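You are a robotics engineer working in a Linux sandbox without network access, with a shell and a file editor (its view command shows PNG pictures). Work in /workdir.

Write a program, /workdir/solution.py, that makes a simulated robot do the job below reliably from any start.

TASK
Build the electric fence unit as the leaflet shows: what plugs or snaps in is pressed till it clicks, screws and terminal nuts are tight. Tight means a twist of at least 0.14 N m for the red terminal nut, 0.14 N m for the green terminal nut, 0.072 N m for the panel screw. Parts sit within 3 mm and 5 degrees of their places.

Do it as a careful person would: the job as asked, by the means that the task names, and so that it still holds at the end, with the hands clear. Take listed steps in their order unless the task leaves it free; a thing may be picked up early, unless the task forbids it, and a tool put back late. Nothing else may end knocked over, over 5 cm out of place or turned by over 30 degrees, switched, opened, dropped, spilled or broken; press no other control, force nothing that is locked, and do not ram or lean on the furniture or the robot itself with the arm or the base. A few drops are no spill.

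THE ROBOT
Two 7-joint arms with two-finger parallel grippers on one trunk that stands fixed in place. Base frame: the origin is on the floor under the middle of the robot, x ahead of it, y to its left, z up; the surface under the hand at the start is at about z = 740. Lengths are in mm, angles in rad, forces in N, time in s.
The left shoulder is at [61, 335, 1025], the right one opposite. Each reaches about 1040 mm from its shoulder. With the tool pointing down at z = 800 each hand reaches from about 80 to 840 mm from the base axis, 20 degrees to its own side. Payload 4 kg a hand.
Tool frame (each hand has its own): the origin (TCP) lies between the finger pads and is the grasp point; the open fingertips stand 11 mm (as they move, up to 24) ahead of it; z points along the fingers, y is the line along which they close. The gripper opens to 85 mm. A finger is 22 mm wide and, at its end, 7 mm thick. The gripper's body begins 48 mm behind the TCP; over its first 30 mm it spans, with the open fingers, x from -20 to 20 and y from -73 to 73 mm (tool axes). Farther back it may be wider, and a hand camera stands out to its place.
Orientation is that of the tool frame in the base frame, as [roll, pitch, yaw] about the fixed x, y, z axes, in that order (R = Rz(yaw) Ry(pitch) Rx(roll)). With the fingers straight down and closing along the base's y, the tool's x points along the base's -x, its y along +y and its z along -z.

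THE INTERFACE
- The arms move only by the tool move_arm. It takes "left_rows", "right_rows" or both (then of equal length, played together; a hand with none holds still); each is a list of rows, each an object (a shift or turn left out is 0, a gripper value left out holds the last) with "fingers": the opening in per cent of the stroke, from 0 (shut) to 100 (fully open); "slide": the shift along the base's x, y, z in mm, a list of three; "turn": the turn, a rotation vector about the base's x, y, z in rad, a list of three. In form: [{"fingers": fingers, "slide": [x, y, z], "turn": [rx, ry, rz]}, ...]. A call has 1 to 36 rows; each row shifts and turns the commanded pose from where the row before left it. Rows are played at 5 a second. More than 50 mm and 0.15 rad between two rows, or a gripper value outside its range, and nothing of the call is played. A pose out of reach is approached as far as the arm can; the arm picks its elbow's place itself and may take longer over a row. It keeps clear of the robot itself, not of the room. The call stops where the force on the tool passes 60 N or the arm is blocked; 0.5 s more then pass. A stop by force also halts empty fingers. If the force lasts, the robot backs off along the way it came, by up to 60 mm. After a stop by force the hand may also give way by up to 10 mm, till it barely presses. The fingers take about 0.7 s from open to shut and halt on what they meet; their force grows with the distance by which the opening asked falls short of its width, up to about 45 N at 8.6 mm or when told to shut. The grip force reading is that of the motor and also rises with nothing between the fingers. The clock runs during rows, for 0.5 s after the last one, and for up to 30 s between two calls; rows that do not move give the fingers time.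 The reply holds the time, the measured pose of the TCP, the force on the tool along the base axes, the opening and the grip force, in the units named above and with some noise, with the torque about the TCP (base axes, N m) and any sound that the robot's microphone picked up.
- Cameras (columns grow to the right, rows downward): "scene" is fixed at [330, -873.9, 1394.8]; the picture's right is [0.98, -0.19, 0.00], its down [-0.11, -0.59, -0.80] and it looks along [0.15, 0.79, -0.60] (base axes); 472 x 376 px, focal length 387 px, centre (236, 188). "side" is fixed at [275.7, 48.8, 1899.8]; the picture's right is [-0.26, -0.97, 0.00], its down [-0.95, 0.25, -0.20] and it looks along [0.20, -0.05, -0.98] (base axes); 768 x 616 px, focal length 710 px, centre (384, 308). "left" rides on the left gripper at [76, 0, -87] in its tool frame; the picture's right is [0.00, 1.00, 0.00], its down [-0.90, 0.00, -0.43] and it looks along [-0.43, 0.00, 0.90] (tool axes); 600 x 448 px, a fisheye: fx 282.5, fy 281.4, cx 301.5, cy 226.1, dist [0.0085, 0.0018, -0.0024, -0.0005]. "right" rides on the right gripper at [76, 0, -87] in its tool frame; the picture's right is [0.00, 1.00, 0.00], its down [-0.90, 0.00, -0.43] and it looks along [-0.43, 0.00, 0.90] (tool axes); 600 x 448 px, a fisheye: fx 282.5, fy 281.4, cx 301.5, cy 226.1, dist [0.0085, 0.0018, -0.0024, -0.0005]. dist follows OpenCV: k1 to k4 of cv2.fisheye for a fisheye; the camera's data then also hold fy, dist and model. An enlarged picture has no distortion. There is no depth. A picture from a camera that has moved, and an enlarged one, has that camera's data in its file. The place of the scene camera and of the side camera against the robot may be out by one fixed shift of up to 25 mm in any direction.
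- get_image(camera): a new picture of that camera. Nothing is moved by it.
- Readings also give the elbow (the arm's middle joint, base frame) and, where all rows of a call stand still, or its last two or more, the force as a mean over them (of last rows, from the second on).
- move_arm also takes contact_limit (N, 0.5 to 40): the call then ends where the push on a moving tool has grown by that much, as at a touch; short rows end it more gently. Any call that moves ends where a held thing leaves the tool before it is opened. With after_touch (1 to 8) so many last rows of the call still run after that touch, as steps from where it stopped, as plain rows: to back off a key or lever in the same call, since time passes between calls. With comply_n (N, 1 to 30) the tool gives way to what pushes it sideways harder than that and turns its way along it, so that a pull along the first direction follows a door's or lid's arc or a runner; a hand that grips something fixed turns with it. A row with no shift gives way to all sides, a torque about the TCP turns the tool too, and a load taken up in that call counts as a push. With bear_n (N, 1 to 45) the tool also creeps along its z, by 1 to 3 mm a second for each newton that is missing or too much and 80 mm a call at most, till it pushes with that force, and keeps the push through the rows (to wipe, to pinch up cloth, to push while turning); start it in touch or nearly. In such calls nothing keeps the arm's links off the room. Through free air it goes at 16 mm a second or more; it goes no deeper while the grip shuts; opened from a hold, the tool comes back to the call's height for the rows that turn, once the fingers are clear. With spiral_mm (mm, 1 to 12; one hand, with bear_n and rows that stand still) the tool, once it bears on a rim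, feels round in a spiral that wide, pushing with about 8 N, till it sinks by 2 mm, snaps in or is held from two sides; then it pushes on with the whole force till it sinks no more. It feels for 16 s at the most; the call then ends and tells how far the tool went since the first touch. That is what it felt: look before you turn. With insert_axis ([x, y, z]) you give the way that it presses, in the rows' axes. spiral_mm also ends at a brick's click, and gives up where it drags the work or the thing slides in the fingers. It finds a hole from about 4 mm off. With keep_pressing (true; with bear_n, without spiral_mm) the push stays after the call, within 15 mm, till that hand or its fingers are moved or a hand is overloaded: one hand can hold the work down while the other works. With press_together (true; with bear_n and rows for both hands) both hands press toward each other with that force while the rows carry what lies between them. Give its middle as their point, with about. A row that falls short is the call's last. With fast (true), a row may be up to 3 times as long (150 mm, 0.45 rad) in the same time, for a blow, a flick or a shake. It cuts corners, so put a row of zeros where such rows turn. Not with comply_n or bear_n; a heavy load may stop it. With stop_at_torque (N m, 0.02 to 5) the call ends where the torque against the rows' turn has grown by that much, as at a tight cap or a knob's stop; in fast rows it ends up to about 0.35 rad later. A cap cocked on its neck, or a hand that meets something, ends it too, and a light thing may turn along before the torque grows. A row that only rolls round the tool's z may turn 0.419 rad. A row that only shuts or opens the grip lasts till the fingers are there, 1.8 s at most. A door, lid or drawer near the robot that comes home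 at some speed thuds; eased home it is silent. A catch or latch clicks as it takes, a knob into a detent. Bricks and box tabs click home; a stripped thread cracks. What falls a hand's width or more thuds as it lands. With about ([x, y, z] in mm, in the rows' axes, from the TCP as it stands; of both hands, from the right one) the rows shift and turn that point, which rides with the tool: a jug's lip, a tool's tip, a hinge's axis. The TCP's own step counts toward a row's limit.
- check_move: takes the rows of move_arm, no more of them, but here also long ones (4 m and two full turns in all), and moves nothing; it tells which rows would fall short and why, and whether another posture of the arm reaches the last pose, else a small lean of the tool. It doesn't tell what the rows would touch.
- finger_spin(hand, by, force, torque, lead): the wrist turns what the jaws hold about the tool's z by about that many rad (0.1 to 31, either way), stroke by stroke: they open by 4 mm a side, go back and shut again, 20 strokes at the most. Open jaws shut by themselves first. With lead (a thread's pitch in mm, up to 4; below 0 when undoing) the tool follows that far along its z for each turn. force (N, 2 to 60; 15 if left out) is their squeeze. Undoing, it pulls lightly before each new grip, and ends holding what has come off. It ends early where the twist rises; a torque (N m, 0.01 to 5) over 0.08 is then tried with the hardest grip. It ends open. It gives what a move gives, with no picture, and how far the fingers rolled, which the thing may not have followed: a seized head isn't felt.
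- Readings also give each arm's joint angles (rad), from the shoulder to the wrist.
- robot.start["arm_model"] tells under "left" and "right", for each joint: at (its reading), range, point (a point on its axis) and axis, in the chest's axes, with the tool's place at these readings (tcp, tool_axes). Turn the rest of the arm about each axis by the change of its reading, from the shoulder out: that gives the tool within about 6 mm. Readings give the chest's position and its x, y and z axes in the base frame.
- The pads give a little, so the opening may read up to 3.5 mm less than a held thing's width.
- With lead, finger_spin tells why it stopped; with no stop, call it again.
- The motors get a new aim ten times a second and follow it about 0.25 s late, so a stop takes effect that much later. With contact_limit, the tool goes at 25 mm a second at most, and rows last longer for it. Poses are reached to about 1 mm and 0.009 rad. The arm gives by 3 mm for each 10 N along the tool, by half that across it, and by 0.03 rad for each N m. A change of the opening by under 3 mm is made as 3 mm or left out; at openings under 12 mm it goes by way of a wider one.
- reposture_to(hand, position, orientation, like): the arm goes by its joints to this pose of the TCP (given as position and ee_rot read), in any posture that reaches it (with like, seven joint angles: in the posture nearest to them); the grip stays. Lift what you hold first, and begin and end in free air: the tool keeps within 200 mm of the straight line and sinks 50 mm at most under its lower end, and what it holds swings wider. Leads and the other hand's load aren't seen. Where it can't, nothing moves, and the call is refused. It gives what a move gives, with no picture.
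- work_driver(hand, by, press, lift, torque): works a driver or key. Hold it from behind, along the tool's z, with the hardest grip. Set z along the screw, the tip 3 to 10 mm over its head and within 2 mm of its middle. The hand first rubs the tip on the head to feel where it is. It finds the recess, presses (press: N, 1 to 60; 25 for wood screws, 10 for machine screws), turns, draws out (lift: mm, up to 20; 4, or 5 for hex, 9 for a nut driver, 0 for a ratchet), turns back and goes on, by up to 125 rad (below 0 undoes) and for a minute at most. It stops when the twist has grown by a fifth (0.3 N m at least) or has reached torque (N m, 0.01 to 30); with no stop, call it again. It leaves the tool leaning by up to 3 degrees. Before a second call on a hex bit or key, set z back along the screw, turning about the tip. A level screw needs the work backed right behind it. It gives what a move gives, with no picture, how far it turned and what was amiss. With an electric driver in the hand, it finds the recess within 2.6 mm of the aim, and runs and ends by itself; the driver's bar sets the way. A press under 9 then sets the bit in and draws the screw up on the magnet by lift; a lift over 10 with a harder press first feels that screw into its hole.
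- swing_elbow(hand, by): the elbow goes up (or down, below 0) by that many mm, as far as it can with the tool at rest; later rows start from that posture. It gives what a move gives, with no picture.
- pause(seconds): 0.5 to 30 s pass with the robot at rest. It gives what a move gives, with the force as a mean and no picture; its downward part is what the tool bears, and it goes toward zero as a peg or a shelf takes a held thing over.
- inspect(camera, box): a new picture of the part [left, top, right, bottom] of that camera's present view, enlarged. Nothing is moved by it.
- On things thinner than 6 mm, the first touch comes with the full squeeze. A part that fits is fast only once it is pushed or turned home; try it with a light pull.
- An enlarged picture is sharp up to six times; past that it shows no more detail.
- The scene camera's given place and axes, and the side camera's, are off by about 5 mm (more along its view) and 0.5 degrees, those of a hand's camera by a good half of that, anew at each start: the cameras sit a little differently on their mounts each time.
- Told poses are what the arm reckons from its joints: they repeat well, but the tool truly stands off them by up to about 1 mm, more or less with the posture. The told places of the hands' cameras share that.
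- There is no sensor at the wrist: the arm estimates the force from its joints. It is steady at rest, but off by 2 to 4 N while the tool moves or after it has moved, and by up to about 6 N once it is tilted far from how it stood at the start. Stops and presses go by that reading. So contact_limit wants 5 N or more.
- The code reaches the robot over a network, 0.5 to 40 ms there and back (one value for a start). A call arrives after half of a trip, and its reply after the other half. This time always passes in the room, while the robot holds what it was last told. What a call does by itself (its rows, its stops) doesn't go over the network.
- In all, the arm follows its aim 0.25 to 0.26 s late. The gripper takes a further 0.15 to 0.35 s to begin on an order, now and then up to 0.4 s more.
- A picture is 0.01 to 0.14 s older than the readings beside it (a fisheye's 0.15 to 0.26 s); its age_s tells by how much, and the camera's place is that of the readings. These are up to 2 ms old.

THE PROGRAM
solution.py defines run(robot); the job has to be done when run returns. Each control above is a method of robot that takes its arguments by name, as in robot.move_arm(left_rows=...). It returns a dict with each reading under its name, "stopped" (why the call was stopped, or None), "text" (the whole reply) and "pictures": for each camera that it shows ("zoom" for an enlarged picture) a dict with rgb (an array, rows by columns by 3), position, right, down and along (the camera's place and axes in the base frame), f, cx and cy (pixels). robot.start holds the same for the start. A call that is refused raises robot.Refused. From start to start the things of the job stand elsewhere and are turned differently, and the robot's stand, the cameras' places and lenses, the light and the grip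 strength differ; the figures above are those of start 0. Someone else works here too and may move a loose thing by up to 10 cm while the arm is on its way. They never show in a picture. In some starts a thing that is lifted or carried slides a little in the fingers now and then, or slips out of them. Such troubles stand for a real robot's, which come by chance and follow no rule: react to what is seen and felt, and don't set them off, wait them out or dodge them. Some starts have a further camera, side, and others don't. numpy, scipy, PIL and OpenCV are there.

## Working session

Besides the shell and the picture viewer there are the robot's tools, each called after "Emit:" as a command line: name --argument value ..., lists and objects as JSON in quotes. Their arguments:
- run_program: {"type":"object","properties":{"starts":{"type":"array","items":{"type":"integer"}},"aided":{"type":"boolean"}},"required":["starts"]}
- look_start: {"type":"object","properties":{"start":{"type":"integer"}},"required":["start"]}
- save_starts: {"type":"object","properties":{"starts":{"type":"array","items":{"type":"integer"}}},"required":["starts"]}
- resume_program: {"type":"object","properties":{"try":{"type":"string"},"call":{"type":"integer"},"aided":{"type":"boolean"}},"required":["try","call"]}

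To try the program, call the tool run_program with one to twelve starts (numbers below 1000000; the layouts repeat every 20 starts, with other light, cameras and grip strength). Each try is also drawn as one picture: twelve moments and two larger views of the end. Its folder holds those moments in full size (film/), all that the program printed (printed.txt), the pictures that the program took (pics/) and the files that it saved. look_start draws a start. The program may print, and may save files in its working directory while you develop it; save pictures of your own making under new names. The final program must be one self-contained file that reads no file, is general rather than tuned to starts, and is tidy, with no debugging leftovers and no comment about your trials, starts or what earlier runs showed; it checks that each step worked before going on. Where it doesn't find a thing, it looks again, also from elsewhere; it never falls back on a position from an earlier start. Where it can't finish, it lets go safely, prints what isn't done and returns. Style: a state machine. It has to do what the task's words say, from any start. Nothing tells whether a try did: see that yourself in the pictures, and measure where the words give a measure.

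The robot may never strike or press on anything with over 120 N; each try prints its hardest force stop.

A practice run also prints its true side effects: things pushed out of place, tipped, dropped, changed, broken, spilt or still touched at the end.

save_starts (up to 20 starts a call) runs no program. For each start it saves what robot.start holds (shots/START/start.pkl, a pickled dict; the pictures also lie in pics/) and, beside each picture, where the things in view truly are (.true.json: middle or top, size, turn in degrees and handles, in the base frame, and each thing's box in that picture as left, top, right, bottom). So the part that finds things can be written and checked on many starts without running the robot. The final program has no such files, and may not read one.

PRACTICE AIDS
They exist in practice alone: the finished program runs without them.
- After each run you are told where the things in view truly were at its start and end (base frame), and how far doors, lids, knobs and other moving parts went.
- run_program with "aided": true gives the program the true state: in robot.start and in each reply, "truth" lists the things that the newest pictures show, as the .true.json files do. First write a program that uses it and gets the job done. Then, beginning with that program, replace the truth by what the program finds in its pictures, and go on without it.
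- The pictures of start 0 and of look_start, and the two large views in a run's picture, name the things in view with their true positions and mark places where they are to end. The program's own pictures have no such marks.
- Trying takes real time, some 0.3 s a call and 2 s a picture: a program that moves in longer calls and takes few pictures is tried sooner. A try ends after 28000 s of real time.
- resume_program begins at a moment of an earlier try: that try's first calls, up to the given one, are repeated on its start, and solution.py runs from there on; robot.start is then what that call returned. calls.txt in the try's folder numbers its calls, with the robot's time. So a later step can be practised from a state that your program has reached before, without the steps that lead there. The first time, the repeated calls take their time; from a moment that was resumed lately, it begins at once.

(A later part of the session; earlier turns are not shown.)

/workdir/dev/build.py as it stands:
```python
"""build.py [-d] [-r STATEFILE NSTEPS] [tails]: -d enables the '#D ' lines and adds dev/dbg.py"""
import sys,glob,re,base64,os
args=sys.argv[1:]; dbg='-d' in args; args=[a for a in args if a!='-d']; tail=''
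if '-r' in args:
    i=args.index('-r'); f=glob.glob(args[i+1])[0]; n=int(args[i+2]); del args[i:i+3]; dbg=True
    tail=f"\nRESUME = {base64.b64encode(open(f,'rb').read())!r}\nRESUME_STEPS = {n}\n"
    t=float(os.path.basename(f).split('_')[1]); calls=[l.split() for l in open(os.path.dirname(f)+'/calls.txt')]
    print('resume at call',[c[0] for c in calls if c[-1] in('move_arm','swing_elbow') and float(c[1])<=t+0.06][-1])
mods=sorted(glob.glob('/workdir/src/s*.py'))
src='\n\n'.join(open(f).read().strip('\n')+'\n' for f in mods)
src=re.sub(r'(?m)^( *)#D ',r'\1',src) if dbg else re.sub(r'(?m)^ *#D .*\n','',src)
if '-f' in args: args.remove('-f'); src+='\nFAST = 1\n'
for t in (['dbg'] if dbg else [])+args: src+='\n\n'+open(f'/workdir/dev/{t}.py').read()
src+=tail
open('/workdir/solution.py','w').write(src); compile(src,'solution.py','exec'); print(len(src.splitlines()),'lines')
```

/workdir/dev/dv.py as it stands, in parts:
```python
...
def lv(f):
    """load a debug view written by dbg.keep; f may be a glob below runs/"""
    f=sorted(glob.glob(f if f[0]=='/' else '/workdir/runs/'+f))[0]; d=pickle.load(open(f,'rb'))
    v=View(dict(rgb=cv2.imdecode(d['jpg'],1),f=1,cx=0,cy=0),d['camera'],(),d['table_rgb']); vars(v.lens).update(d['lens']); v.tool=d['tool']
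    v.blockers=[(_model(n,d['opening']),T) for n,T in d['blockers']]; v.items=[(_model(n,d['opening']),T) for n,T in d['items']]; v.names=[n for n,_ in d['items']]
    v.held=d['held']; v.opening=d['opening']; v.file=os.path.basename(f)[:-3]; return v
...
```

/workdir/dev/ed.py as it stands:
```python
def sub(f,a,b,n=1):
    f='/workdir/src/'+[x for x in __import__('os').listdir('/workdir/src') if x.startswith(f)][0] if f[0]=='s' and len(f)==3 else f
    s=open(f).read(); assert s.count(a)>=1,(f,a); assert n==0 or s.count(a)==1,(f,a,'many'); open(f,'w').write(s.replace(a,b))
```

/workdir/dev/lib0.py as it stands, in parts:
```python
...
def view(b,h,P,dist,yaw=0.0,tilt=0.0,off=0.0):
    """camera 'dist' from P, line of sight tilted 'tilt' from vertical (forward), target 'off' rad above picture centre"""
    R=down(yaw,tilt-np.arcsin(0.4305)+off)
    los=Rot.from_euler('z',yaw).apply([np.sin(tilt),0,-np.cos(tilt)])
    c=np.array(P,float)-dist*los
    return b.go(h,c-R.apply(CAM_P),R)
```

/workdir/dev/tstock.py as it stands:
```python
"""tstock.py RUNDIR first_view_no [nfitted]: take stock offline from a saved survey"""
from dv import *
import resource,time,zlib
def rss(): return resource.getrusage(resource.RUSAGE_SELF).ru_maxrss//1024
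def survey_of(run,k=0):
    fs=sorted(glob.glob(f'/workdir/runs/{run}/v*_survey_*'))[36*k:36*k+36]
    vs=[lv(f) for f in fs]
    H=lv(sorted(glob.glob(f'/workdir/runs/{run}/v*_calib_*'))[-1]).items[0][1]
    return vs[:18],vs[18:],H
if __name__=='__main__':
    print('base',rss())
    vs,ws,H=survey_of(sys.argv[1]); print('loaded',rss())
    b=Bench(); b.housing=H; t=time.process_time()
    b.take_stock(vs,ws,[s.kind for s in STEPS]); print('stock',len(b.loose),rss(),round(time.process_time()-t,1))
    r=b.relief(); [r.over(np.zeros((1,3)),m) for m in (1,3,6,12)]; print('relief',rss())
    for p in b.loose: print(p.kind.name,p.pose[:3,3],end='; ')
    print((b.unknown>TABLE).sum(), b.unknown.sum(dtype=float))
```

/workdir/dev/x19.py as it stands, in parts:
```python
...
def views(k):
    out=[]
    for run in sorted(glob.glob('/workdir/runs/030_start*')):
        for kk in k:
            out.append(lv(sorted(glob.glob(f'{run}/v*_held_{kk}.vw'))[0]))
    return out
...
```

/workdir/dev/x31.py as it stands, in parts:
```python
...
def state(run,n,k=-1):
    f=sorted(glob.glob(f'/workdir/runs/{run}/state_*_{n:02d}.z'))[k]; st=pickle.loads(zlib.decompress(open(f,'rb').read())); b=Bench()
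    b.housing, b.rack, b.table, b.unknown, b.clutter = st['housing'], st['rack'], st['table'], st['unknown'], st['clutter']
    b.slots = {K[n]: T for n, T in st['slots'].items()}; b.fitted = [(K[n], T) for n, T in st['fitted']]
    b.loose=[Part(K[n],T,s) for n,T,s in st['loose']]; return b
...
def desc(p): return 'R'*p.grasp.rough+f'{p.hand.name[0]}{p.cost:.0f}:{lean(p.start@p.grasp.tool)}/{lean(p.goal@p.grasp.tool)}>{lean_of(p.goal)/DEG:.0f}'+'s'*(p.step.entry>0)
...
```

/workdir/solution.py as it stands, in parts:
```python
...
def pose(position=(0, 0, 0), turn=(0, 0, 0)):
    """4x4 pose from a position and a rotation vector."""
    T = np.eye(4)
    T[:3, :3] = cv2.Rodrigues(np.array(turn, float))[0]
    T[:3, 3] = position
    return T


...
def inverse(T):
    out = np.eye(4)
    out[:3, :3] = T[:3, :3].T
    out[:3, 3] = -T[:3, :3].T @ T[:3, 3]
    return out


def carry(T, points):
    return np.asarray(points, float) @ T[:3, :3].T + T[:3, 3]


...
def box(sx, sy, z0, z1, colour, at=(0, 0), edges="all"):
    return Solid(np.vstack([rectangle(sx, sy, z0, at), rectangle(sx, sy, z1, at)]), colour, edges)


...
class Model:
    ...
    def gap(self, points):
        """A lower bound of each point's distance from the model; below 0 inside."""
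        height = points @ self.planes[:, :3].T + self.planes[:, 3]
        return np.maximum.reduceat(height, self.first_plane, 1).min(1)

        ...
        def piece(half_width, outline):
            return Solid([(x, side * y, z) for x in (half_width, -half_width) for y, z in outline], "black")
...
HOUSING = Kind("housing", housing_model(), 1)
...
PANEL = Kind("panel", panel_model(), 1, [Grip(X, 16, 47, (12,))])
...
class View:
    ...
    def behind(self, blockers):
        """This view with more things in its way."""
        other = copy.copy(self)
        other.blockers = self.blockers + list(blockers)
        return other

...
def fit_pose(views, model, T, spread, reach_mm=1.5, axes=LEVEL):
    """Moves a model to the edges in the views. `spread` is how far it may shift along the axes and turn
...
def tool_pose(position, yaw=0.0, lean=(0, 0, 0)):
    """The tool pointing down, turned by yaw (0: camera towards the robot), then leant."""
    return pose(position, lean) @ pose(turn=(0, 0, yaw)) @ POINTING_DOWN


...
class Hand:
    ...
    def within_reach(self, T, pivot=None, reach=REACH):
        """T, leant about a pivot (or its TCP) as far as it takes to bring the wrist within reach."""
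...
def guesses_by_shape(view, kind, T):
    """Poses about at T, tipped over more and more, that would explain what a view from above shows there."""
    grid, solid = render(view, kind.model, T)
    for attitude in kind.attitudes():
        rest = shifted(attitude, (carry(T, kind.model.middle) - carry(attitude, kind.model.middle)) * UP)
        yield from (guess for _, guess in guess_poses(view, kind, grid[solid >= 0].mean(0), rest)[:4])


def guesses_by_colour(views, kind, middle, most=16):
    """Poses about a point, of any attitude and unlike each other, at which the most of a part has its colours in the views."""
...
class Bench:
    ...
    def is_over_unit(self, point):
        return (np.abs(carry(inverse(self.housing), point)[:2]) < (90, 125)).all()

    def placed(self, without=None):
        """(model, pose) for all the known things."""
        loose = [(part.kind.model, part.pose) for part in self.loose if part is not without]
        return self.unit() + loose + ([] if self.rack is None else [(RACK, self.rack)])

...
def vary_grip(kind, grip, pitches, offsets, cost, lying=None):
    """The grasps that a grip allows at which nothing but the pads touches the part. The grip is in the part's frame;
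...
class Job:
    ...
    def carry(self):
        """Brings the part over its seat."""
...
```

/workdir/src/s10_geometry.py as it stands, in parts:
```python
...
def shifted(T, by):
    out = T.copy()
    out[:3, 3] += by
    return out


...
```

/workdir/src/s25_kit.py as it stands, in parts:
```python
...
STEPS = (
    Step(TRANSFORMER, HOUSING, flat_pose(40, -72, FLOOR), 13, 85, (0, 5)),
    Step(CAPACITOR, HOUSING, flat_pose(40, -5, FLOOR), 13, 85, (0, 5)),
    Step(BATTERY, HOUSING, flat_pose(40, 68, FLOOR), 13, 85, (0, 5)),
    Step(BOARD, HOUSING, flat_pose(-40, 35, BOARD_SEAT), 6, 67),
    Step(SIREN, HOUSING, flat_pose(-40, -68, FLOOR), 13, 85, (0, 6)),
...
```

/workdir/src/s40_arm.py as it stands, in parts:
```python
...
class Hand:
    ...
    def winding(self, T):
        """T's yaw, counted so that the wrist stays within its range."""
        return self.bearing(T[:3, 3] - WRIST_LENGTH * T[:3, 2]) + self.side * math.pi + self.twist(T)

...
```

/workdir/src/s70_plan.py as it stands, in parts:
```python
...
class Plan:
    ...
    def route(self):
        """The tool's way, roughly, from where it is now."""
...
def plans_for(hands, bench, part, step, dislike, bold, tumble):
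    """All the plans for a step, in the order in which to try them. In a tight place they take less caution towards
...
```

```bash
cd /workdir; cat src/s10_geometry.py | sed -n 1,175p; sed -n 1,270p src/s30_view.py
```

```text
# ----------------------------------------------------------------------------
# Geometry
# ----------------------------------------------------------------------------

UP = np.array([0.0, 0.0, 1.0])
DEG = math.pi / 180
LEVEL = np.eye(3)


def pose(position=(0, 0, 0), turn=(0, 0, 0)):
    """4x4 pose from a position and a rotation vector."""
    T = np.eye(4)
    T[:3, :3] = cv2.Rodrigues(np.array(turn, float))[0]
    T[:3, 3] = position
    return T


def flat_pose(x, y, z, yaw=0.0):
    return pose((x, y, z), (0, 0, yaw))


def inverse(T):
    out = np.eye(4)
    out[:3, :3] = T[:3, :3].T
    out[:3, 3] = -T[:3, :3].T @ T[:3, 3]
    return out


def carry(T, points):
    return np.asarray(points, float) @ T[:3, :3].T + T[:3, 3]


def shifted(T, by):
    out = T.copy()
    out[:3, 3] += by
    return out


def turned_about(T, point, turn):
    return pose(point, turn) @ shifted(T, -np.asarray(point, float))


def turn_between(A, B):
    """Rotation vector, in the outer frame, that takes pose A's axes to pose B's."""
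    return Rotation.from_matrix(B[:3, :3] @ A[:3, :3].T).as_rotvec()


def slid_to(T, other, point):
    """T, slid over the level and turned about the upright till a point of its frame lies under that of another pose."""
    here, there = carry(T, point), carry(other, point)
    return shifted(turned_about(T, here, turn_between(T, other) * UP), (there - here) * (1, 1, 0))


def yaw_of(T):
    return math.atan2(T[1, 0] - T[0, 1], T[0, 0] + T[1, 1])


def lean_of(T):
    return math.acos(np.clip(T[2, 2], -1, 1))


def wrap(angle):
    return (angle + math.pi) % (2 * math.pi) - math.pi


def unit(v):
    v = np.asarray(v, float)
    return v / (np.linalg.norm(v, axis=-1, keepdims=True) + 1e-12)


def rectangle(sx, sy, z, at=(0, 0)):
    return np.array([(at[0] + a * sx / 2, at[1] + b * sy / 2, z)
                     for a, b in ((1, 1), (-1, 1), (-1, -1), (1, -1))], float)


def circle(diameter, z, at=(0, 0), sides=20):
    a = np.arange(sides) * 2 * math.pi / sides
    r = diameter / 2 / (1 - (math.pi / sides) ** 2 / 3)
    return np.stack([at[0] + r * np.cos(a), at[1] + r * np.sin(a), np.full(sides, float(z))], 1)


class Solid:
    """A convex piece. `edges` is "all", "outline" (a smooth body) or "none" (it only hides)."""

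    def __init__(self, points, colour, edges="all"):
        hull = ConvexHull(np.asarray(points, float))
        self.colour, self.volume = colour, hull.volume
        self.corners = hull.points[hull.vertices]
        _, first, face = np.unique(np.round(hull.equations, 4) + 0.0, axis=0,
                                   return_index=True, return_inverse=True)
        face = face.ravel()
        self.planes = hull.equations[first]
        self.edges = []
        for i, simplex in enumerate(hull.simplices if edges != "none" else []):
            for k, j in enumerate(hull.neighbors[i]):
                if j > i and face[i] != face[j]:
                    a, b = hull.points[np.delete(simplex, k)]
                    na, nb = self.planes[face[i], :3], self.planes[face[j], :3]
                    sharp = edges == "all" and na @ nb < math.cos(35 * DEG)
                    self.edges.append(np.concatenate([a, b, na, nb, [sharp]]))


def box(sx, sy, z0, z1, colour, at=(0, 0), edges="all"):
    return Solid(np.vstack([rectangle(sx, sy, z0, at), rectangle(sx, sy, z1, at)]), colour, edges)


def rounded_box(sx, sy, z0, z1, radius, colour, at=(0, 0), edges="all"):
    core = np.vstack([rectangle(sx - 2 * radius, sy - 2 * radius, z, at) for z in (z0 + radius, z1 - radius)])
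    ball = unit([v for v in itertools.product((-1, 0, 1), repeat=3) if any(v)]) * radius
    return Solid((core[:, None] + ball).reshape(-1, 3), colour, edges)


def turned(profile, colour, at=(0, 0), edges="all", sides=20):
    """A solid of revolution from (diameter, z) pairs."""
    return Solid(np.vstack([circle(d, z, at, sides) for d, z in profile]), colour, edges)


class Model:
    """Convex solids, and closed level lines on them: marks, and the brinks where a top drops off to their right."""

    def __init__(self, solids, marks=(), brinks=()):
        self.solids = list(solids)
        self.planes = np.vstack([s.planes for s in self.solids])
        self.first_plane = np.cumsum([0] + [len(s.planes) for s in self.solids[:-1]])
        self.corners = np.vstack([s.corners for s in self.solids])
        self.low, self.high = self.corners.min(0), self.corners.max(0)
        self.middle = (self.low + self.high) / 2
        edges = [e for s in self.solids for e in s.edges]
        for line, drops in [(line, False) for line in marks] + [(line, True) for line in brinks]:
            edges += [np.concatenate([a, b, UP, unit(np.cross(b - a, UP)) if drops else UP, [1]])
                      for a, b in zip(line, np.roll(line, -1, 0))]
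        self.edges = np.array(edges).reshape(-1, 13)

    def cast(self, eye, ways, margin=0.0):
        """Rays eye + t * way: t of the first hit (inf for none) and the solid that is hit."""
        if len(ways) > 4000:
            return [np.concatenate(part) for part in zip(*(self.cast(eye, half, margin) for half in np.array_split(ways, 2)))]
        slope = ways @ self.planes[:, :3].T
        slope[np.abs(slope) < 1e-9] = 1e-9
        t = -(self.planes[:, :3] @ eye + self.planes[:, 3] - margin) / slope
        enter = np.maximum.reduceat(np.where(slope < 0, t, -np.inf), self.first_plane, 1)
        leave = np.minimum.reduceat(np.where(slope > 0, t, np.inf), self.first_plane, 1)
        enter[(enter > leave) | (leave < 0)] = np.inf
        return enter.min(1), enter.argmin(1)

    def hides(self, eye, points, margin=-0.05):
        return self.cast(eye, points - eye, margin)[0] < 1

    def gap(self, points):
        """A lower bound of each point's distance from the model; below 0 inside."""
        height = points @ self.planes[:, :3].T + self.planes[:, 3]
        return np.maximum.reduceat(height, self.first_plane, 1).min(1)

    def edge_points(self, spacing):
        """The corners, and points along all the edges."""
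        lines = [np.linspace(a, b, math.ceil(np.linalg.norm(b - a) / spacing) + 1)
                 for a, b in zip(self.edges[:, :3], self.edges[:, 3:6])]
        return np.unique(np.round(np.vstack([self.corners, *lines]), 1), axis=0)

    def seen_edges(self, eye, spacing):
        """Points on the edges that show from `eye`, the edges' directions, and how sure each is to show:
        less so a crease between two faces in view, which may be lit alike."""
        a, b = self.edges[:, :3], self.edges[:, 3:6]
        to_eye = unit(eye - (a + b) / 2)
        fa, fb = (self.edges[:, 6:9] * to_eye).sum(1), (self.edges[:, 9:12] * to_eye).sum(1)
        shown = np.where(self.edges[:, 12] > 0, np.maximum(fa, fb) > 0.02, (fa > 0) != (fb > 0))
        crease = (np.minimum(fa, fb) > 0) & (fa != fb)
        a, b, trust = a[shown], b[shown], np.where(crease[shown], 0.45, 1)
        length = np.linalg.norm(b - a, axis=1)
        count = np.diff(np.floor(np.concatenate([[0], np.cumsum(length)]) / spacing + 0.5)).astype(int)
        which = np.repeat(np.arange(len(a)), count)
        part = (np.arange(len(which)) - np.repeat(np.cumsum(count) - count, count) + 0.5) / count[which]
        points = a[which] + part[:, None] * (b - a)[which]
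        free = ~self.hides(eye, points)
        return points[free], unit((b - a)[which])[free], trust[which][free]
# ----------------------------------------------------------------------------
# Pictures, and fitting models to their edges
# ----------------------------------------------------------------------------

EDGE_NOISE = 1.5
TABLE_RGB = np.array([119, 150, 135], np.float32) / 255
# Ranges of hue, saturation and value, once the picture is balanced on the table's green.
COLOURS = {
    "table": [(128, 175, 0.125, 0.29, 0.2, 9)],
    "wood": [(15, 43, 0.17, 0.58, 0.15, 9), (43, 54, 0.17, 0.4, 0.15, 9)],
    "red": [(-25, 16, 0.28, 1, 0.15, 9)],
    "orange": [(16, 38, 0.55, 1, 0.35, 9), (16, 56, 0.3, 1, 0.62, 9)],
    "amber": [(33, 56, 0.55, 1, 0.4, 9), (36, 70, 0.28, 1, 0.62, 9)],
    "gold": [(30, 66, 0.3, 1, 0.3, 9)],
    "yellow": [(42, 72, 0.48, 1, 0.3, 9), (44, 76, 0.28, 1, 0.62, 9)],
    "green": [(75, 148, 0.28, 1, 0.2, 9), (75, 134, 0.17, 1, 0.2, 9)],
    "blue": [(200, 235, 0.4, 1, 0.2, 9)],
    "black": [(-60, 300, 0, 0.16, 0, 0.54), (-60, 300, 0, 0.5, 0, 0.22)],
    "grey": [(-60, 300, 0, 0.125, 0.42, 9)],
    "white": [(-60, 300, 0, 0.125, 0.3, 9)],
    "metal": [(-60, 300, 0, 0.135, 0, 9)],
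}
GLARE = ((246, 150, 0), (255, 255, 200))
COLOUR_BITS = {name: 1 << k for k, name in enumerate(COLOURS)}
COLOUR_BITS["ground"] = COLOUR_BITS["table"] | COLOUR_BITS["wood"]


def table_colour(rgb):
    """The table's colour in a picture, whatever the camera's cast; None where too little of it shows."""
    pixels = (rgb[::4, ::4].reshape(-1, 3).astype(np.float32) + 0.5) / 255
    red, green, blue = np.log(pixels).T
    table = (np.abs(green - (red + blue) / 2 - 0.17) < 0.1) & (np.abs(red - blue + 0.1) < 0.24) & (pixels[:, 1] > 0.15)
    return np.median(pixels[table], 0) if table.mean() > 0.15 else None


class Lens:
    """A camera's projection. Pixel places are array indices."""

    def __init__(self, picture):
        self.f = np.array([picture["f"], picture.get("fy", picture["f"])], float)
        self.centre = np.array([picture["cx"], picture["cy"]], float) - 0.5
        self.dist = picture.get("dist")
        self.size = np.array(picture["rgb"].shape[1::-1])

    def bend(self, angle):
        k, a2 = self.dist, angle * angle
        return angle * (1 + a2 * (k[0] + a2 * (k[1] + a2 * (k[2] + a2 * k[3]))))

    def project(self, p):
        if self.dist is None:
            return self.centre + self.f * p[..., :2] / np.maximum(p[..., 2:], 1e-3)
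        r = np.linalg.norm(p[..., :2], axis=-1, keepdims=True) + 1e-9
        return self.centre + self.f * p[..., :2] / r * self.bend(np.arctan2(r, p[..., 2:]))

    def ray(self, uv):
        m = (np.asarray(uv, float) - self.centre) / self.f
        if self.dist is None:
            return unit(np.concatenate([m, np.ones_like(m[..., :1])], -1))
        r = np.linalg.norm(m, axis=-1, keepdims=True) + 1e-9
        angle = r
        for _ in range(3):
            angle = angle + r - self.bend(angle)
        return np.concatenate([m / r * np.sin(angle), np.cos(angle)], -1)

    def shows(self, uv, border=3):
        inside = ((uv >= border) & (uv <= self.size - 1 - border)).all(-1)
        if self.dist is not None:
            inside &= np.linalg.norm((uv - self.centre) / self.f, axis=-1) < 1.03
        return inside


class Image:
    """A picture's pixels, and which of the colours each one has, as bits."""

    def __init__(self, rgb, table_rgb):
        self.rgb, self.table_rgb = np.asarray(rgb, np.uint8), table_rgb
        balanced = cv2.GaussianBlur(self.rgb.astype(np.float32), (0, 0), 0.7) * (TABLE_RGB / table_rgb / 255)
        hue, saturation, value = cv2.split(cv2.cvtColor(balanced, cv2.COLOR_RGB2HSV))
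        hsv = cv2.merge([(hue + 60) % 360 - 60, saturation, value])
        self.colours = np.zeros(hue.shape, np.uint16)
        for name, ranges in COLOURS.items():
            self.colours[np.any([cv2.inRange(hsv, r[::2], r[1::2]) for r in ranges], 0)] |= COLOUR_BITS[name]
        self.colours[cv2.inRange(self.rgb, *GLARE) > 0] |= sum(COLOUR_BITS[name] for name in ("orange", "amber", "yellow"))

    @functools.lru_cache(7)
    def slopes(self, blur):
        """The gradients of the three channels, along the columns and the rows."""
        soft = cv2.GaussianBlur(16 * np.sqrt(self.rgb.astype(np.float32) + 12), (0, 0), blur)
        return [cv2.Sobel(soft, cv2.CV_32F, dx, 1 - dx, ksize=1) / 2 for dx in (1, 0)]


class View:
    """A picture, the poses of its camera and of the tool, and the (model, pose) pairs that stand in its way."""

    def __init__(self, picture, camera, blockers=(), table_rgb=TABLE_RGB, tool=None):
        self.lens = Lens(picture)
        self.image = Image(picture["rgb"], table_rgb)
        self.camera, self.tool = camera, tool
        self.blockers = list(blockers)

    @property
    def eye(self):
        return self.camera[:3, 3]

    def project(self, points):
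        return self.lens.project((points - self.eye) @ self.camera[:3, :3])

    def ray(self, uv):
        return self.lens.ray(uv) @ self.camera[:3, :3].T

    def on_level(self, uv, z):
        way = self.ray(uv)
        return self.eye + way * (z - self.eye[2]) / np.minimum(way[..., 2:], -1e-3)

    def mm_per_pixel(self, point):
        depth = (point - self.eye) @ self.camera[:3, 2] if self.lens.dist is None else np.linalg.norm(point - self.eye)
        return max(depth, 1.0) / self.lens.f[0]

    def open_to(self, points, margin=1.0):
        """Which points are in the picture with no blocker before them."""
        free = self.lens.shows(self.project(points))
        for model, T in self.blockers:
            back = inverse(T)
            free[free] = ~model.hides(carry(back, self.eye), carry(back, points[free]), margin)
        return free

    def behind(self, blockers):
        """This view with more things in its way."""
        other = copy.copy(self)
        other.blockers = self.blockers + list(blockers)
        return other

    def mask(self, *colours):
        """Which pixels have one of these colours."""
        return self.image.colours & sum(COLOUR_BITS[colour] for colour in colours) > 0

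    def index(self, uv):
        column, row = np.moveaxis(np.clip(np.round(uv), 0, self.lens.size - 1).astype(int), -1, 0)
        return row, column

    def has_colour(self, colour, uv):
        return self.image.colours[self.index(uv)] & COLOUR_BITS[colour] > 0

    def contrast(self, uv, normals, blur):
        """How strongly the colour changes across lines with these normals, as the height of a step."""
        gx, gy = (sample(g, uv) for g in self.image.slopes(blur))
        across = gx * normals[..., :1] + gy * normals[..., 1:]
        along = gy * normals[..., :1] - gx * normals[..., 1:]
        return 2.5 * blur * np.maximum(np.linalg.norm(across, axis=-1) - np.linalg.norm(along, axis=-1), 0)


def sample(image, uv):
    """Bilinear samples of an image at an array of pixel places of any shape."""
    flat = np.asarray(uv, np.float32).reshape(-1, 2)
    grid = np.zeros((len(flat) // 512 + 1, 512, 2), np.float32)
    grid.reshape(-1, 2)[:len(flat)] = flat
    got = cv2.remap(image, grid, None, cv2.INTER_LINEAR, borderMode=cv2.BORDER_REPLICATE)
    return got.reshape(-1, *image.shape[2:])[:len(flat)].reshape(*uv.shape[:-1], *image.shape[2:])


class Outline:
    """The edge points of a model that a view should show, and where it does show them."""

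    def __init__(self, view, model, T, pixels=5.0, margin=1.0):
        self.view = view
        self.scale = view.mm_per_pixel(carry(T, model.middle))
        points, ways, trust = model.seen_edges(carry(inverse(T), view.eye), pixels * self.scale)
        free = view.open_to(carry(T, points), margin)
        self.points, ways, self.trust = points[free], ways[free], trust[free]
        self.uv = view.project(carry(T, self.points))
        tangent = unit(view.project(carry(T, self.points + 0.1 * ways)) - self.uv)
        self.normals = np.stack([-tangent[:, 1], tangent[:, 0]], 1)
        self.expected = len(self.points)

    def snap(self, reach):
        """Moves each point to the best edge within `reach` pixels; drops those that have none."""
        steps = np.arange(-reach - 1, reach + 1.01, 0.5)
        places = self.uv[:, None] + steps[:, None] * self.normals[:, None]
        c = self.view.contrast(places, self.normals[:, None], 1.0)
        left, mid, right = c[:, :-2], c[:, 1:-1], c[:, 2:]
        worth = np.where((mid >= left) & (mid > right) & (mid > 5), np.sqrt(np.minimum(mid, 60)), 0)
        worth = worth * np.exp(-0.5 * (steps[1:-1] / (0.7 * reach)) ** 2)
        rows, best = np.arange(len(c)), worth.argmax(1)
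        left, mid, right = left[rows, best], mid[rows, best], right[rows, best]
        offset = steps[best + 1] + 0.25 * (left - right) / np.minimum(left - 2 * mid + right, -1e-6)
        keep = worth[rows, best] > 0
        self.uv = (self.uv + offset[:, None] * self.normals)[keep]
        self.points, self.normals = self.points[keep], self.normals[keep]
        self.weights = np.minimum(mid[keep] / 25, 1)
        return self

    def misses(self, T, camera=None):
        """Distances in pixels from the model's edges at pose T to the edges found."""
        camera = self.view.camera if camera is None else camera
        uv = self.view.lens.project(carry(inverse(camera) @ T, self.points))
        return ((uv - self.uv) * self.normals).sum(1)


def robust_fit(misses, weights, x, spread, scale, rounds=4):
    """Least squares that ignores outliers; x has a prior of mean 0 and the given spread."""
    spread = np.maximum(np.asarray(spread, float), 1e-6)
    for _ in range(rounds):
        r = misses(x)
        J = np.stack([(misses(x + 1e-4 * e) - r) / 1e-4 for e in np.eye(len(x))], 1)
        w = weights / (1 + (r / scale) ** 2) ** 2 / EDGE_NOISE ** 2
        information = J.T @ (w[:, None] * J) + np.diag(spread ** -2)
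        x = x - np.linalg.solve(information, J.T @ (w * r) + x / spread ** 2)
    return x


def moved(T, centre, axes, shift, turn):
    """T, turned about a centre and shifted, both in the given axes (columns)."""
    return shifted(turned_about(T, centre, axes @ turn), axes @ shift)


def search_pose(views, model, T, span, axes=LEVEL, beam=10):
    """The pose that lays most of the model's edges on the views' edges. `span` is how far from T it
    may lie along the three axes, and how far it may be turned about the third."""
    outlines = [o for o in (Outline(v, model, T) for v in views) if o.expected]
    if not outlines:
        return T
    centre = carry(T, model.middle)
    radius = np.linalg.norm(model.high - model.low) / 2
    span = np.array(span, float) * (1, 1, 1, radius)
    pixel = min(o.scale for o in outlines)
    step = max(span.max() / 4, pixel)
    moves = np.array(list(itertools.product(*(np.arange(-n, n + 1) for n in np.round(span / step))))) * step
    nearby = np.array(list(itertools.product(*((-1, 0, 1) if s else (0,) for s in span))))
    while True:
        cos, sin = np.cos(moves[:, 3:] / radius), np.sin(moves[:, 3:] / radius)
        scores = []
        for o in outlines:
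            blur = 2.0 ** max(round(math.log2(0.6 * step / o.scale)), 0)
            some = slice(None, None, int(max(blur / 2, o.expected / 250, 1)))
            x, y, z = ((carry(T, o.points[some]) - centre) @ axes).T
            points = moves[:, None, :3] + np.stack([cos * x - sin * y, sin * x + cos * y, z + 0 * cos], -1)
            contrast = o.view.contrast(o.view.project(centre + points @ axes.T), o.normals[some], blur)
            scores.append(np.average(contrast / (contrast + 15), 1, o.trust[some]))
        best = moves[np.argsort(-np.average(scores, 0, [o.expected for o in outlines]))[:beam]]
        if step <= 1.2 * pixel:
            return moved(T, centre, axes, best[0, :3], UP * best[0, 3] / radius)
        step /= 2
        moves = np.unique((best[:, None] + step * nearby).reshape(-1, 4).round(6), axis=0)


def fit_pose(views, model, T, spread, reach_mm=1.5, axes=LEVEL):
    """Moves a model to the edges in the views. `spread` is how far it may shift along the axes and turn
    about them. Gives the pose, and the share of the model's visible edges that is found there."""
    x, centre = np.zeros(6), carry(T, model.middle)

    def at(x):
        return moved(T, centre, axes, x[:3], x[3:])

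    scales = np.array([v.mm_per_pixel(centre) for v in views])
    reach_mm = max(reach_mm, 3 * scales.min())
    while True:
        reaches = np.maximum(reach_mm / scales, 2)
        outlines = [Outline(v, model, at(x)).snap(round(reach)) for v, reach in zip(views, reaches)]
        weights, counts = np.concatenate([o.weights for o in outlines]), [len(o.weights) for o in outlines]
        if len(weights) < 8:
            return T, 0.0

        def misses(x):
            return np.concatenate([o.misses(at(x)) for o in outlines])

        x = robust_fit(misses, weights, x, spread, np.repeat(reaches / 2, counts), 3)
        if reaches.max() <= 2:
            near = np.abs(misses(x)) < np.repeat(np.maximum(1.2, 0.3 / scales), counts)
            return at(x), near.sum() / sum(o.expected for o in outlines)
        reach_mm *= 0.6
```

```bash
cd /workdir; awk 'length>135 {print NR": "$0}' solution.py
```

```text
312:                    piece(13.5, [(inner + 3, tip - 38), (inner + 14, tip - 38.5), (inner + 29, tip - 46), (inner + 33.5, tip - 53), (inner + 3, tip - 56)]),
314:                    piece(13.5, [(inner + 33.5, tip - 53), (inner + 18, tip - 48), (30, -95), (63 + 0.12 * opening, -64 - 0.28 * opening), (66, -100)])]
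316:         solids += [box(40, 76, -92, -48, "black"), turned([(80, -150), (80, -92)], "black", sides=8), box(19, 32, -118, -80.5, "black", (-45, 0)),
847:         return [self.within_reach(tool_pose(start[:3, 3] + s * shift, yaw0 + s * (yaw1 - yaw0), lean0 + s * (lean1 - lean0)), reach=reach)
1163:     for guesses, span in ((guesses_by_shape(views[0], kind, T), slack), (guesses_by_colour(views, kind, carry(T, model.middle)), slack / 3)):
1179:         if len(earlier) >= 5 or any(score > 0.65 or (seen is view and np.linalg.norm(at - place) < 1.5) for seen, at, score in earlier):
1531:             found += [(0.2 + fullness / 2, kind, pose(middle - kind.model.middle)) for fullness, middle in strays(views, kind, self.housing)]
1534:             taken = not self.is_over_unit(part.middle) and any(model.gap(carry(inverse(T), [part.middle]))[0] < 2.5 for model, T in self.placed())
1610:         return np.allclose(self.tool[:3, :3], other.tool[:3, :3], atol=0.12) and np.allclose(self.tool[:3, 3], other.tool[:3, 3], atol=2.5)
1631:     return [grasp for choice, grip in enumerate(kind.grips) for grasp in vary_grip(kind, grip, pitches, offsets, 0.5 * choice + thorough)]
1768:                 to_go = {step: min(to_go[step], *(STOPOVER_COST + cost_between(there[step], there[other]) + to_go[other] for other in steps))
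2141:             T, share = fit_pose([view.behind([(PANEL.model, part.pose)])], HOUSING.model, self.bench.housing, (2, 2, 0.5, 0.002, 0.002, 0.01), 2.0)
```

```bash
cd /workdir/dev; cat > e_tidy.py <<'EOF'
from ed import sub
sub('s00','import copy\n','''"""Builds the electric fence unit as its leaflet shows, part by part.

Each thing is a model of convex solids that is fitted to the edges in the hand cameras' pictures. A planner picks
the hand and the grasp against a height map of the table. The state machine in Job takes a part, measures it in
the fingers, lines it up with its seat, presses or screws it home, and checks it there before it goes on.
Lengths are in mm, angles in rad, and poses are 4x4 matrices in the base frame.
"""

import copy
''')
sub('s20','''                   piece(13.5, [(inner + 3, tip - 38), (inner + 14, tip - 38.5), (inner + 29, tip - 46), (inner + 33.5, tip - 53), (inner + 3, tip - 56)]),''',
'''                   piece(13.5, [(inner + 3, tip - 38), (inner + 14, tip - 38.5), (inner + 29, tip - 46),
                                (inner + 33.5, tip - 53), (inner + 3, tip - 56)]),''')
sub('s20','''(30, -95), (63 + 0.12 * opening, -64 - 0.28 * opening), (66, -100)])]''','''(30, -95),
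                                (63 + 0.12 * opening, -64 - 0.28 * opening), (66, -100)])]''')
sub('s20',''' sides=8), box(19, 32, -118, -80.5, "black", (-45, 0)),
                   box(66, 50, -120, -80, "black", (68, 0)), box(130''',''' sides=8),
                   box(19, 32, -118, -80.5, "black", (-45, 0)), box(66, 50, -120, -80, "black", (68, 0)),
                   box(130''')
sub('s40','''        return [self.within_reach(tool_pose(start[:3, 3] + s * shift, yaw0 + s * (yaw1 - yaw0), lean0 + s * (lean1 - lean0)), reach=reach)
                for s in np.arange(1, count + 1) / count]''','''        poses = [tool_pose(start[:3, 3] + s * shift, yaw0 + s * (yaw1 - yaw0), lean0 + s * (lean1 - lean0))
                 for s in np.arange(1, count + 1) / count]
        return [self.within_reach(T, reach=reach) for T in poses]''')
sub('s40','''        self.force = np.array''','''        #D self.force = np.array''')
sub('s50','''    for guesses, span in ((guesses_by_shape(views[0], kind, T), slack), (guesses_by_colour(''','''    for guesses, span in ((guesses_by_shape(views[0], kind, T), slack),
                          (guesses_by_colour(''')
sub('s50','''        if len(earlier) >= 5 or any(score > 0.65 or (seen is view and np.linalg.norm(at - place) < 1.5) for seen, at, score in earlier):''',
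'''        if len(earlier) >= 5 or any(score > 0.65 or (seen is view and np.linalg.norm(at - place) < 1.5)
                                    for seen, at, score in earlier):''')
sub('s60','''pose(middle - kind.model.middle)) for fullness''','''pose(middle - kind.model.middle))
                      for fullness''')
sub('s60','''            taken = not self.is_over_unit(part.middle) and any(model.gap(carry(inverse(T), [part.middle]))[0] < 2.5 for model, T in self.placed())''',
'''            gap = min(model.gap(carry(inverse(T), [part.middle]))[0] for model, T in self.placed())
            taken = gap < 2.5 and not self.is_over_unit(part.middle)''')
sub('s70','''        return np.allclose(self.tool[:3, :3], other.tool[:3, :3], atol=0.12) and np.allclose(self.tool[:3, 3], other.tool[:3, 3], atol=2.5)''',
'''        return (np.allclose(self.tool[:3, :3], other.tool[:3, :3], atol=0.12)
                and np.allclose(self.tool[:3, 3], other.tool[:3, 3], atol=2.5))''')
sub('s70','''enumerate(kind.grips) for grasp in vary_grip(kind, grip, pitches, offsets, 0.5''','''enumerate(kind.grips)
            for grasp in vary_grip(kind, grip, pitches, offsets, 0.5''')
sub('s70','''+ to_go[other] for other in steps))
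''','''+ to_go[other]
                                                  for other in steps))
''')
sub('s80','''            T, share = fit_pose([view.behind([(PANEL.model, part.pose)])], HOUSING.model, self.bench.housing, (2, 2, 0.5, 0.002, 0.002, 0.01), 2.0)''',
'''            T, share = fit_pose([view.behind([(PANEL.model, part.pose)])], HOUSING.model, self.bench.housing,
                                (2, 2, 0.5, 0.002, 0.002, 0.01), 2.0)''')
EOF
python3 e_tidy.py; cd ..; python3 dev/build.py; python3 dev/lint.py; python3 -c "
import importlib.util,time
t=time.time(); s=importlib.util.spec_from_file_location('s','/workdir/solution.py'); m=importlib.util.module_from_spec(s); s.loader.exec_module(m); print('ok',round(time.time()-t,1))"; rm -rf __pycache__; diff -r old/src_run039 src | grep -c '^>' ; cd dev; head -20 tfind.py
```

```text
2457 lines
unused top ['run']
unused attrs []
long []
[]
ok 0.5
48
from dv import *
from tstock import survey_of
import time
MM=pickle.load(open('/workdir/dev/mounts.pk','rb'))
def survey(s):
    """views, wide views, housing"""
    run=[r for r in glob.glob(f'/workdir/runs/02[4-9]_start{s}')+glob.glob(f'/workdir/runs/0[3-9]?_start{s}') if len(glob.glob(r+'/v*_survey_*'))>=36]
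    if run:
        vs,ws,H=survey_of(os.path.basename(run[0])); last=TABLE_RGB
        for v in vs+ws:
            t=table_colour(v.rgb); last=last if t is None else t; v.image=Image(v.rgb,last)
        return vs,ws,H
    vs=[ldvw(f) for f in sorted(glob.glob(f'/workdir/runs/02[01]_start{s}/s_*.vw'))]
    for v in vs: v.camera=v.tool@MM[s][v.handname][1]
    return [v for v in vs if v.lens.dist is None],[v for v in vs if v.lens.dist is not None],MM[s]['right'][0]
def regain(vs,level):
    g=level/np.mean([v.image.table_rgb[1]*255 for v in vs]); rng=np.random.default_rng(0)
    for v in vs:
        rgb=np.clip(v.rgb*g+rng.normal(0,2 if g<1 else 0,v.rgb.shape),0,255).astype(np.uint8); t=table_colour(rgb); v.image=Image(rgb,v.image.table_rgb*g if t is None else t)
if __name__=='__main__':
```

```bash
cd /workdir/dev; cat > x38.py <<'EOF'
from x31 import *
b=state('039_start186',12,0); st=STEPS[12]
T0=lv(glob.glob('/workdir/runs/039_start186/v156_*')[0]).items[0][1]
part=min([p for p in b.loose if p.kind is st.kind],key=lambda p:np.linalg.norm(p.middle-T0[:3,3])); part.pose=shifted(T0,(5,0,0))
t=time.time(); p=next(plans_for(hands,b,part,st,lambda h,g:0,True,False)); print(desc(p),round(time.time()-t))
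h=p.hand; h.pose=tool_pose((500,300*h.side,1000),3.0); h.yaw=h.winding(h.pose); print(len(p.route()))
EOF
(OMP_NUM_THREADS=1 timeout 300 python3 x38.py > /tmp/a.txt 2>&1 &) ; OMP_NUM_THREADS=1 timeout 300 python3 tfind.py 186 2>&1 | cut -c1-300 | tail; sleep 45; cat /tmp/a.txt
```

```text
186 18 18 20 26.6 s missing [] diff - low [] unk 15240
```

```bash
sleep 20; cat /tmp/a.txt; cd /workdir; cp solution.py old/solution_final_a.py; cp -r src old/src_run040; md5sum solution.py
```

```text
Rl22:28/28>0 77
10
72cd31c8fd850a763ad8d21309ef2c67  solution.py
```

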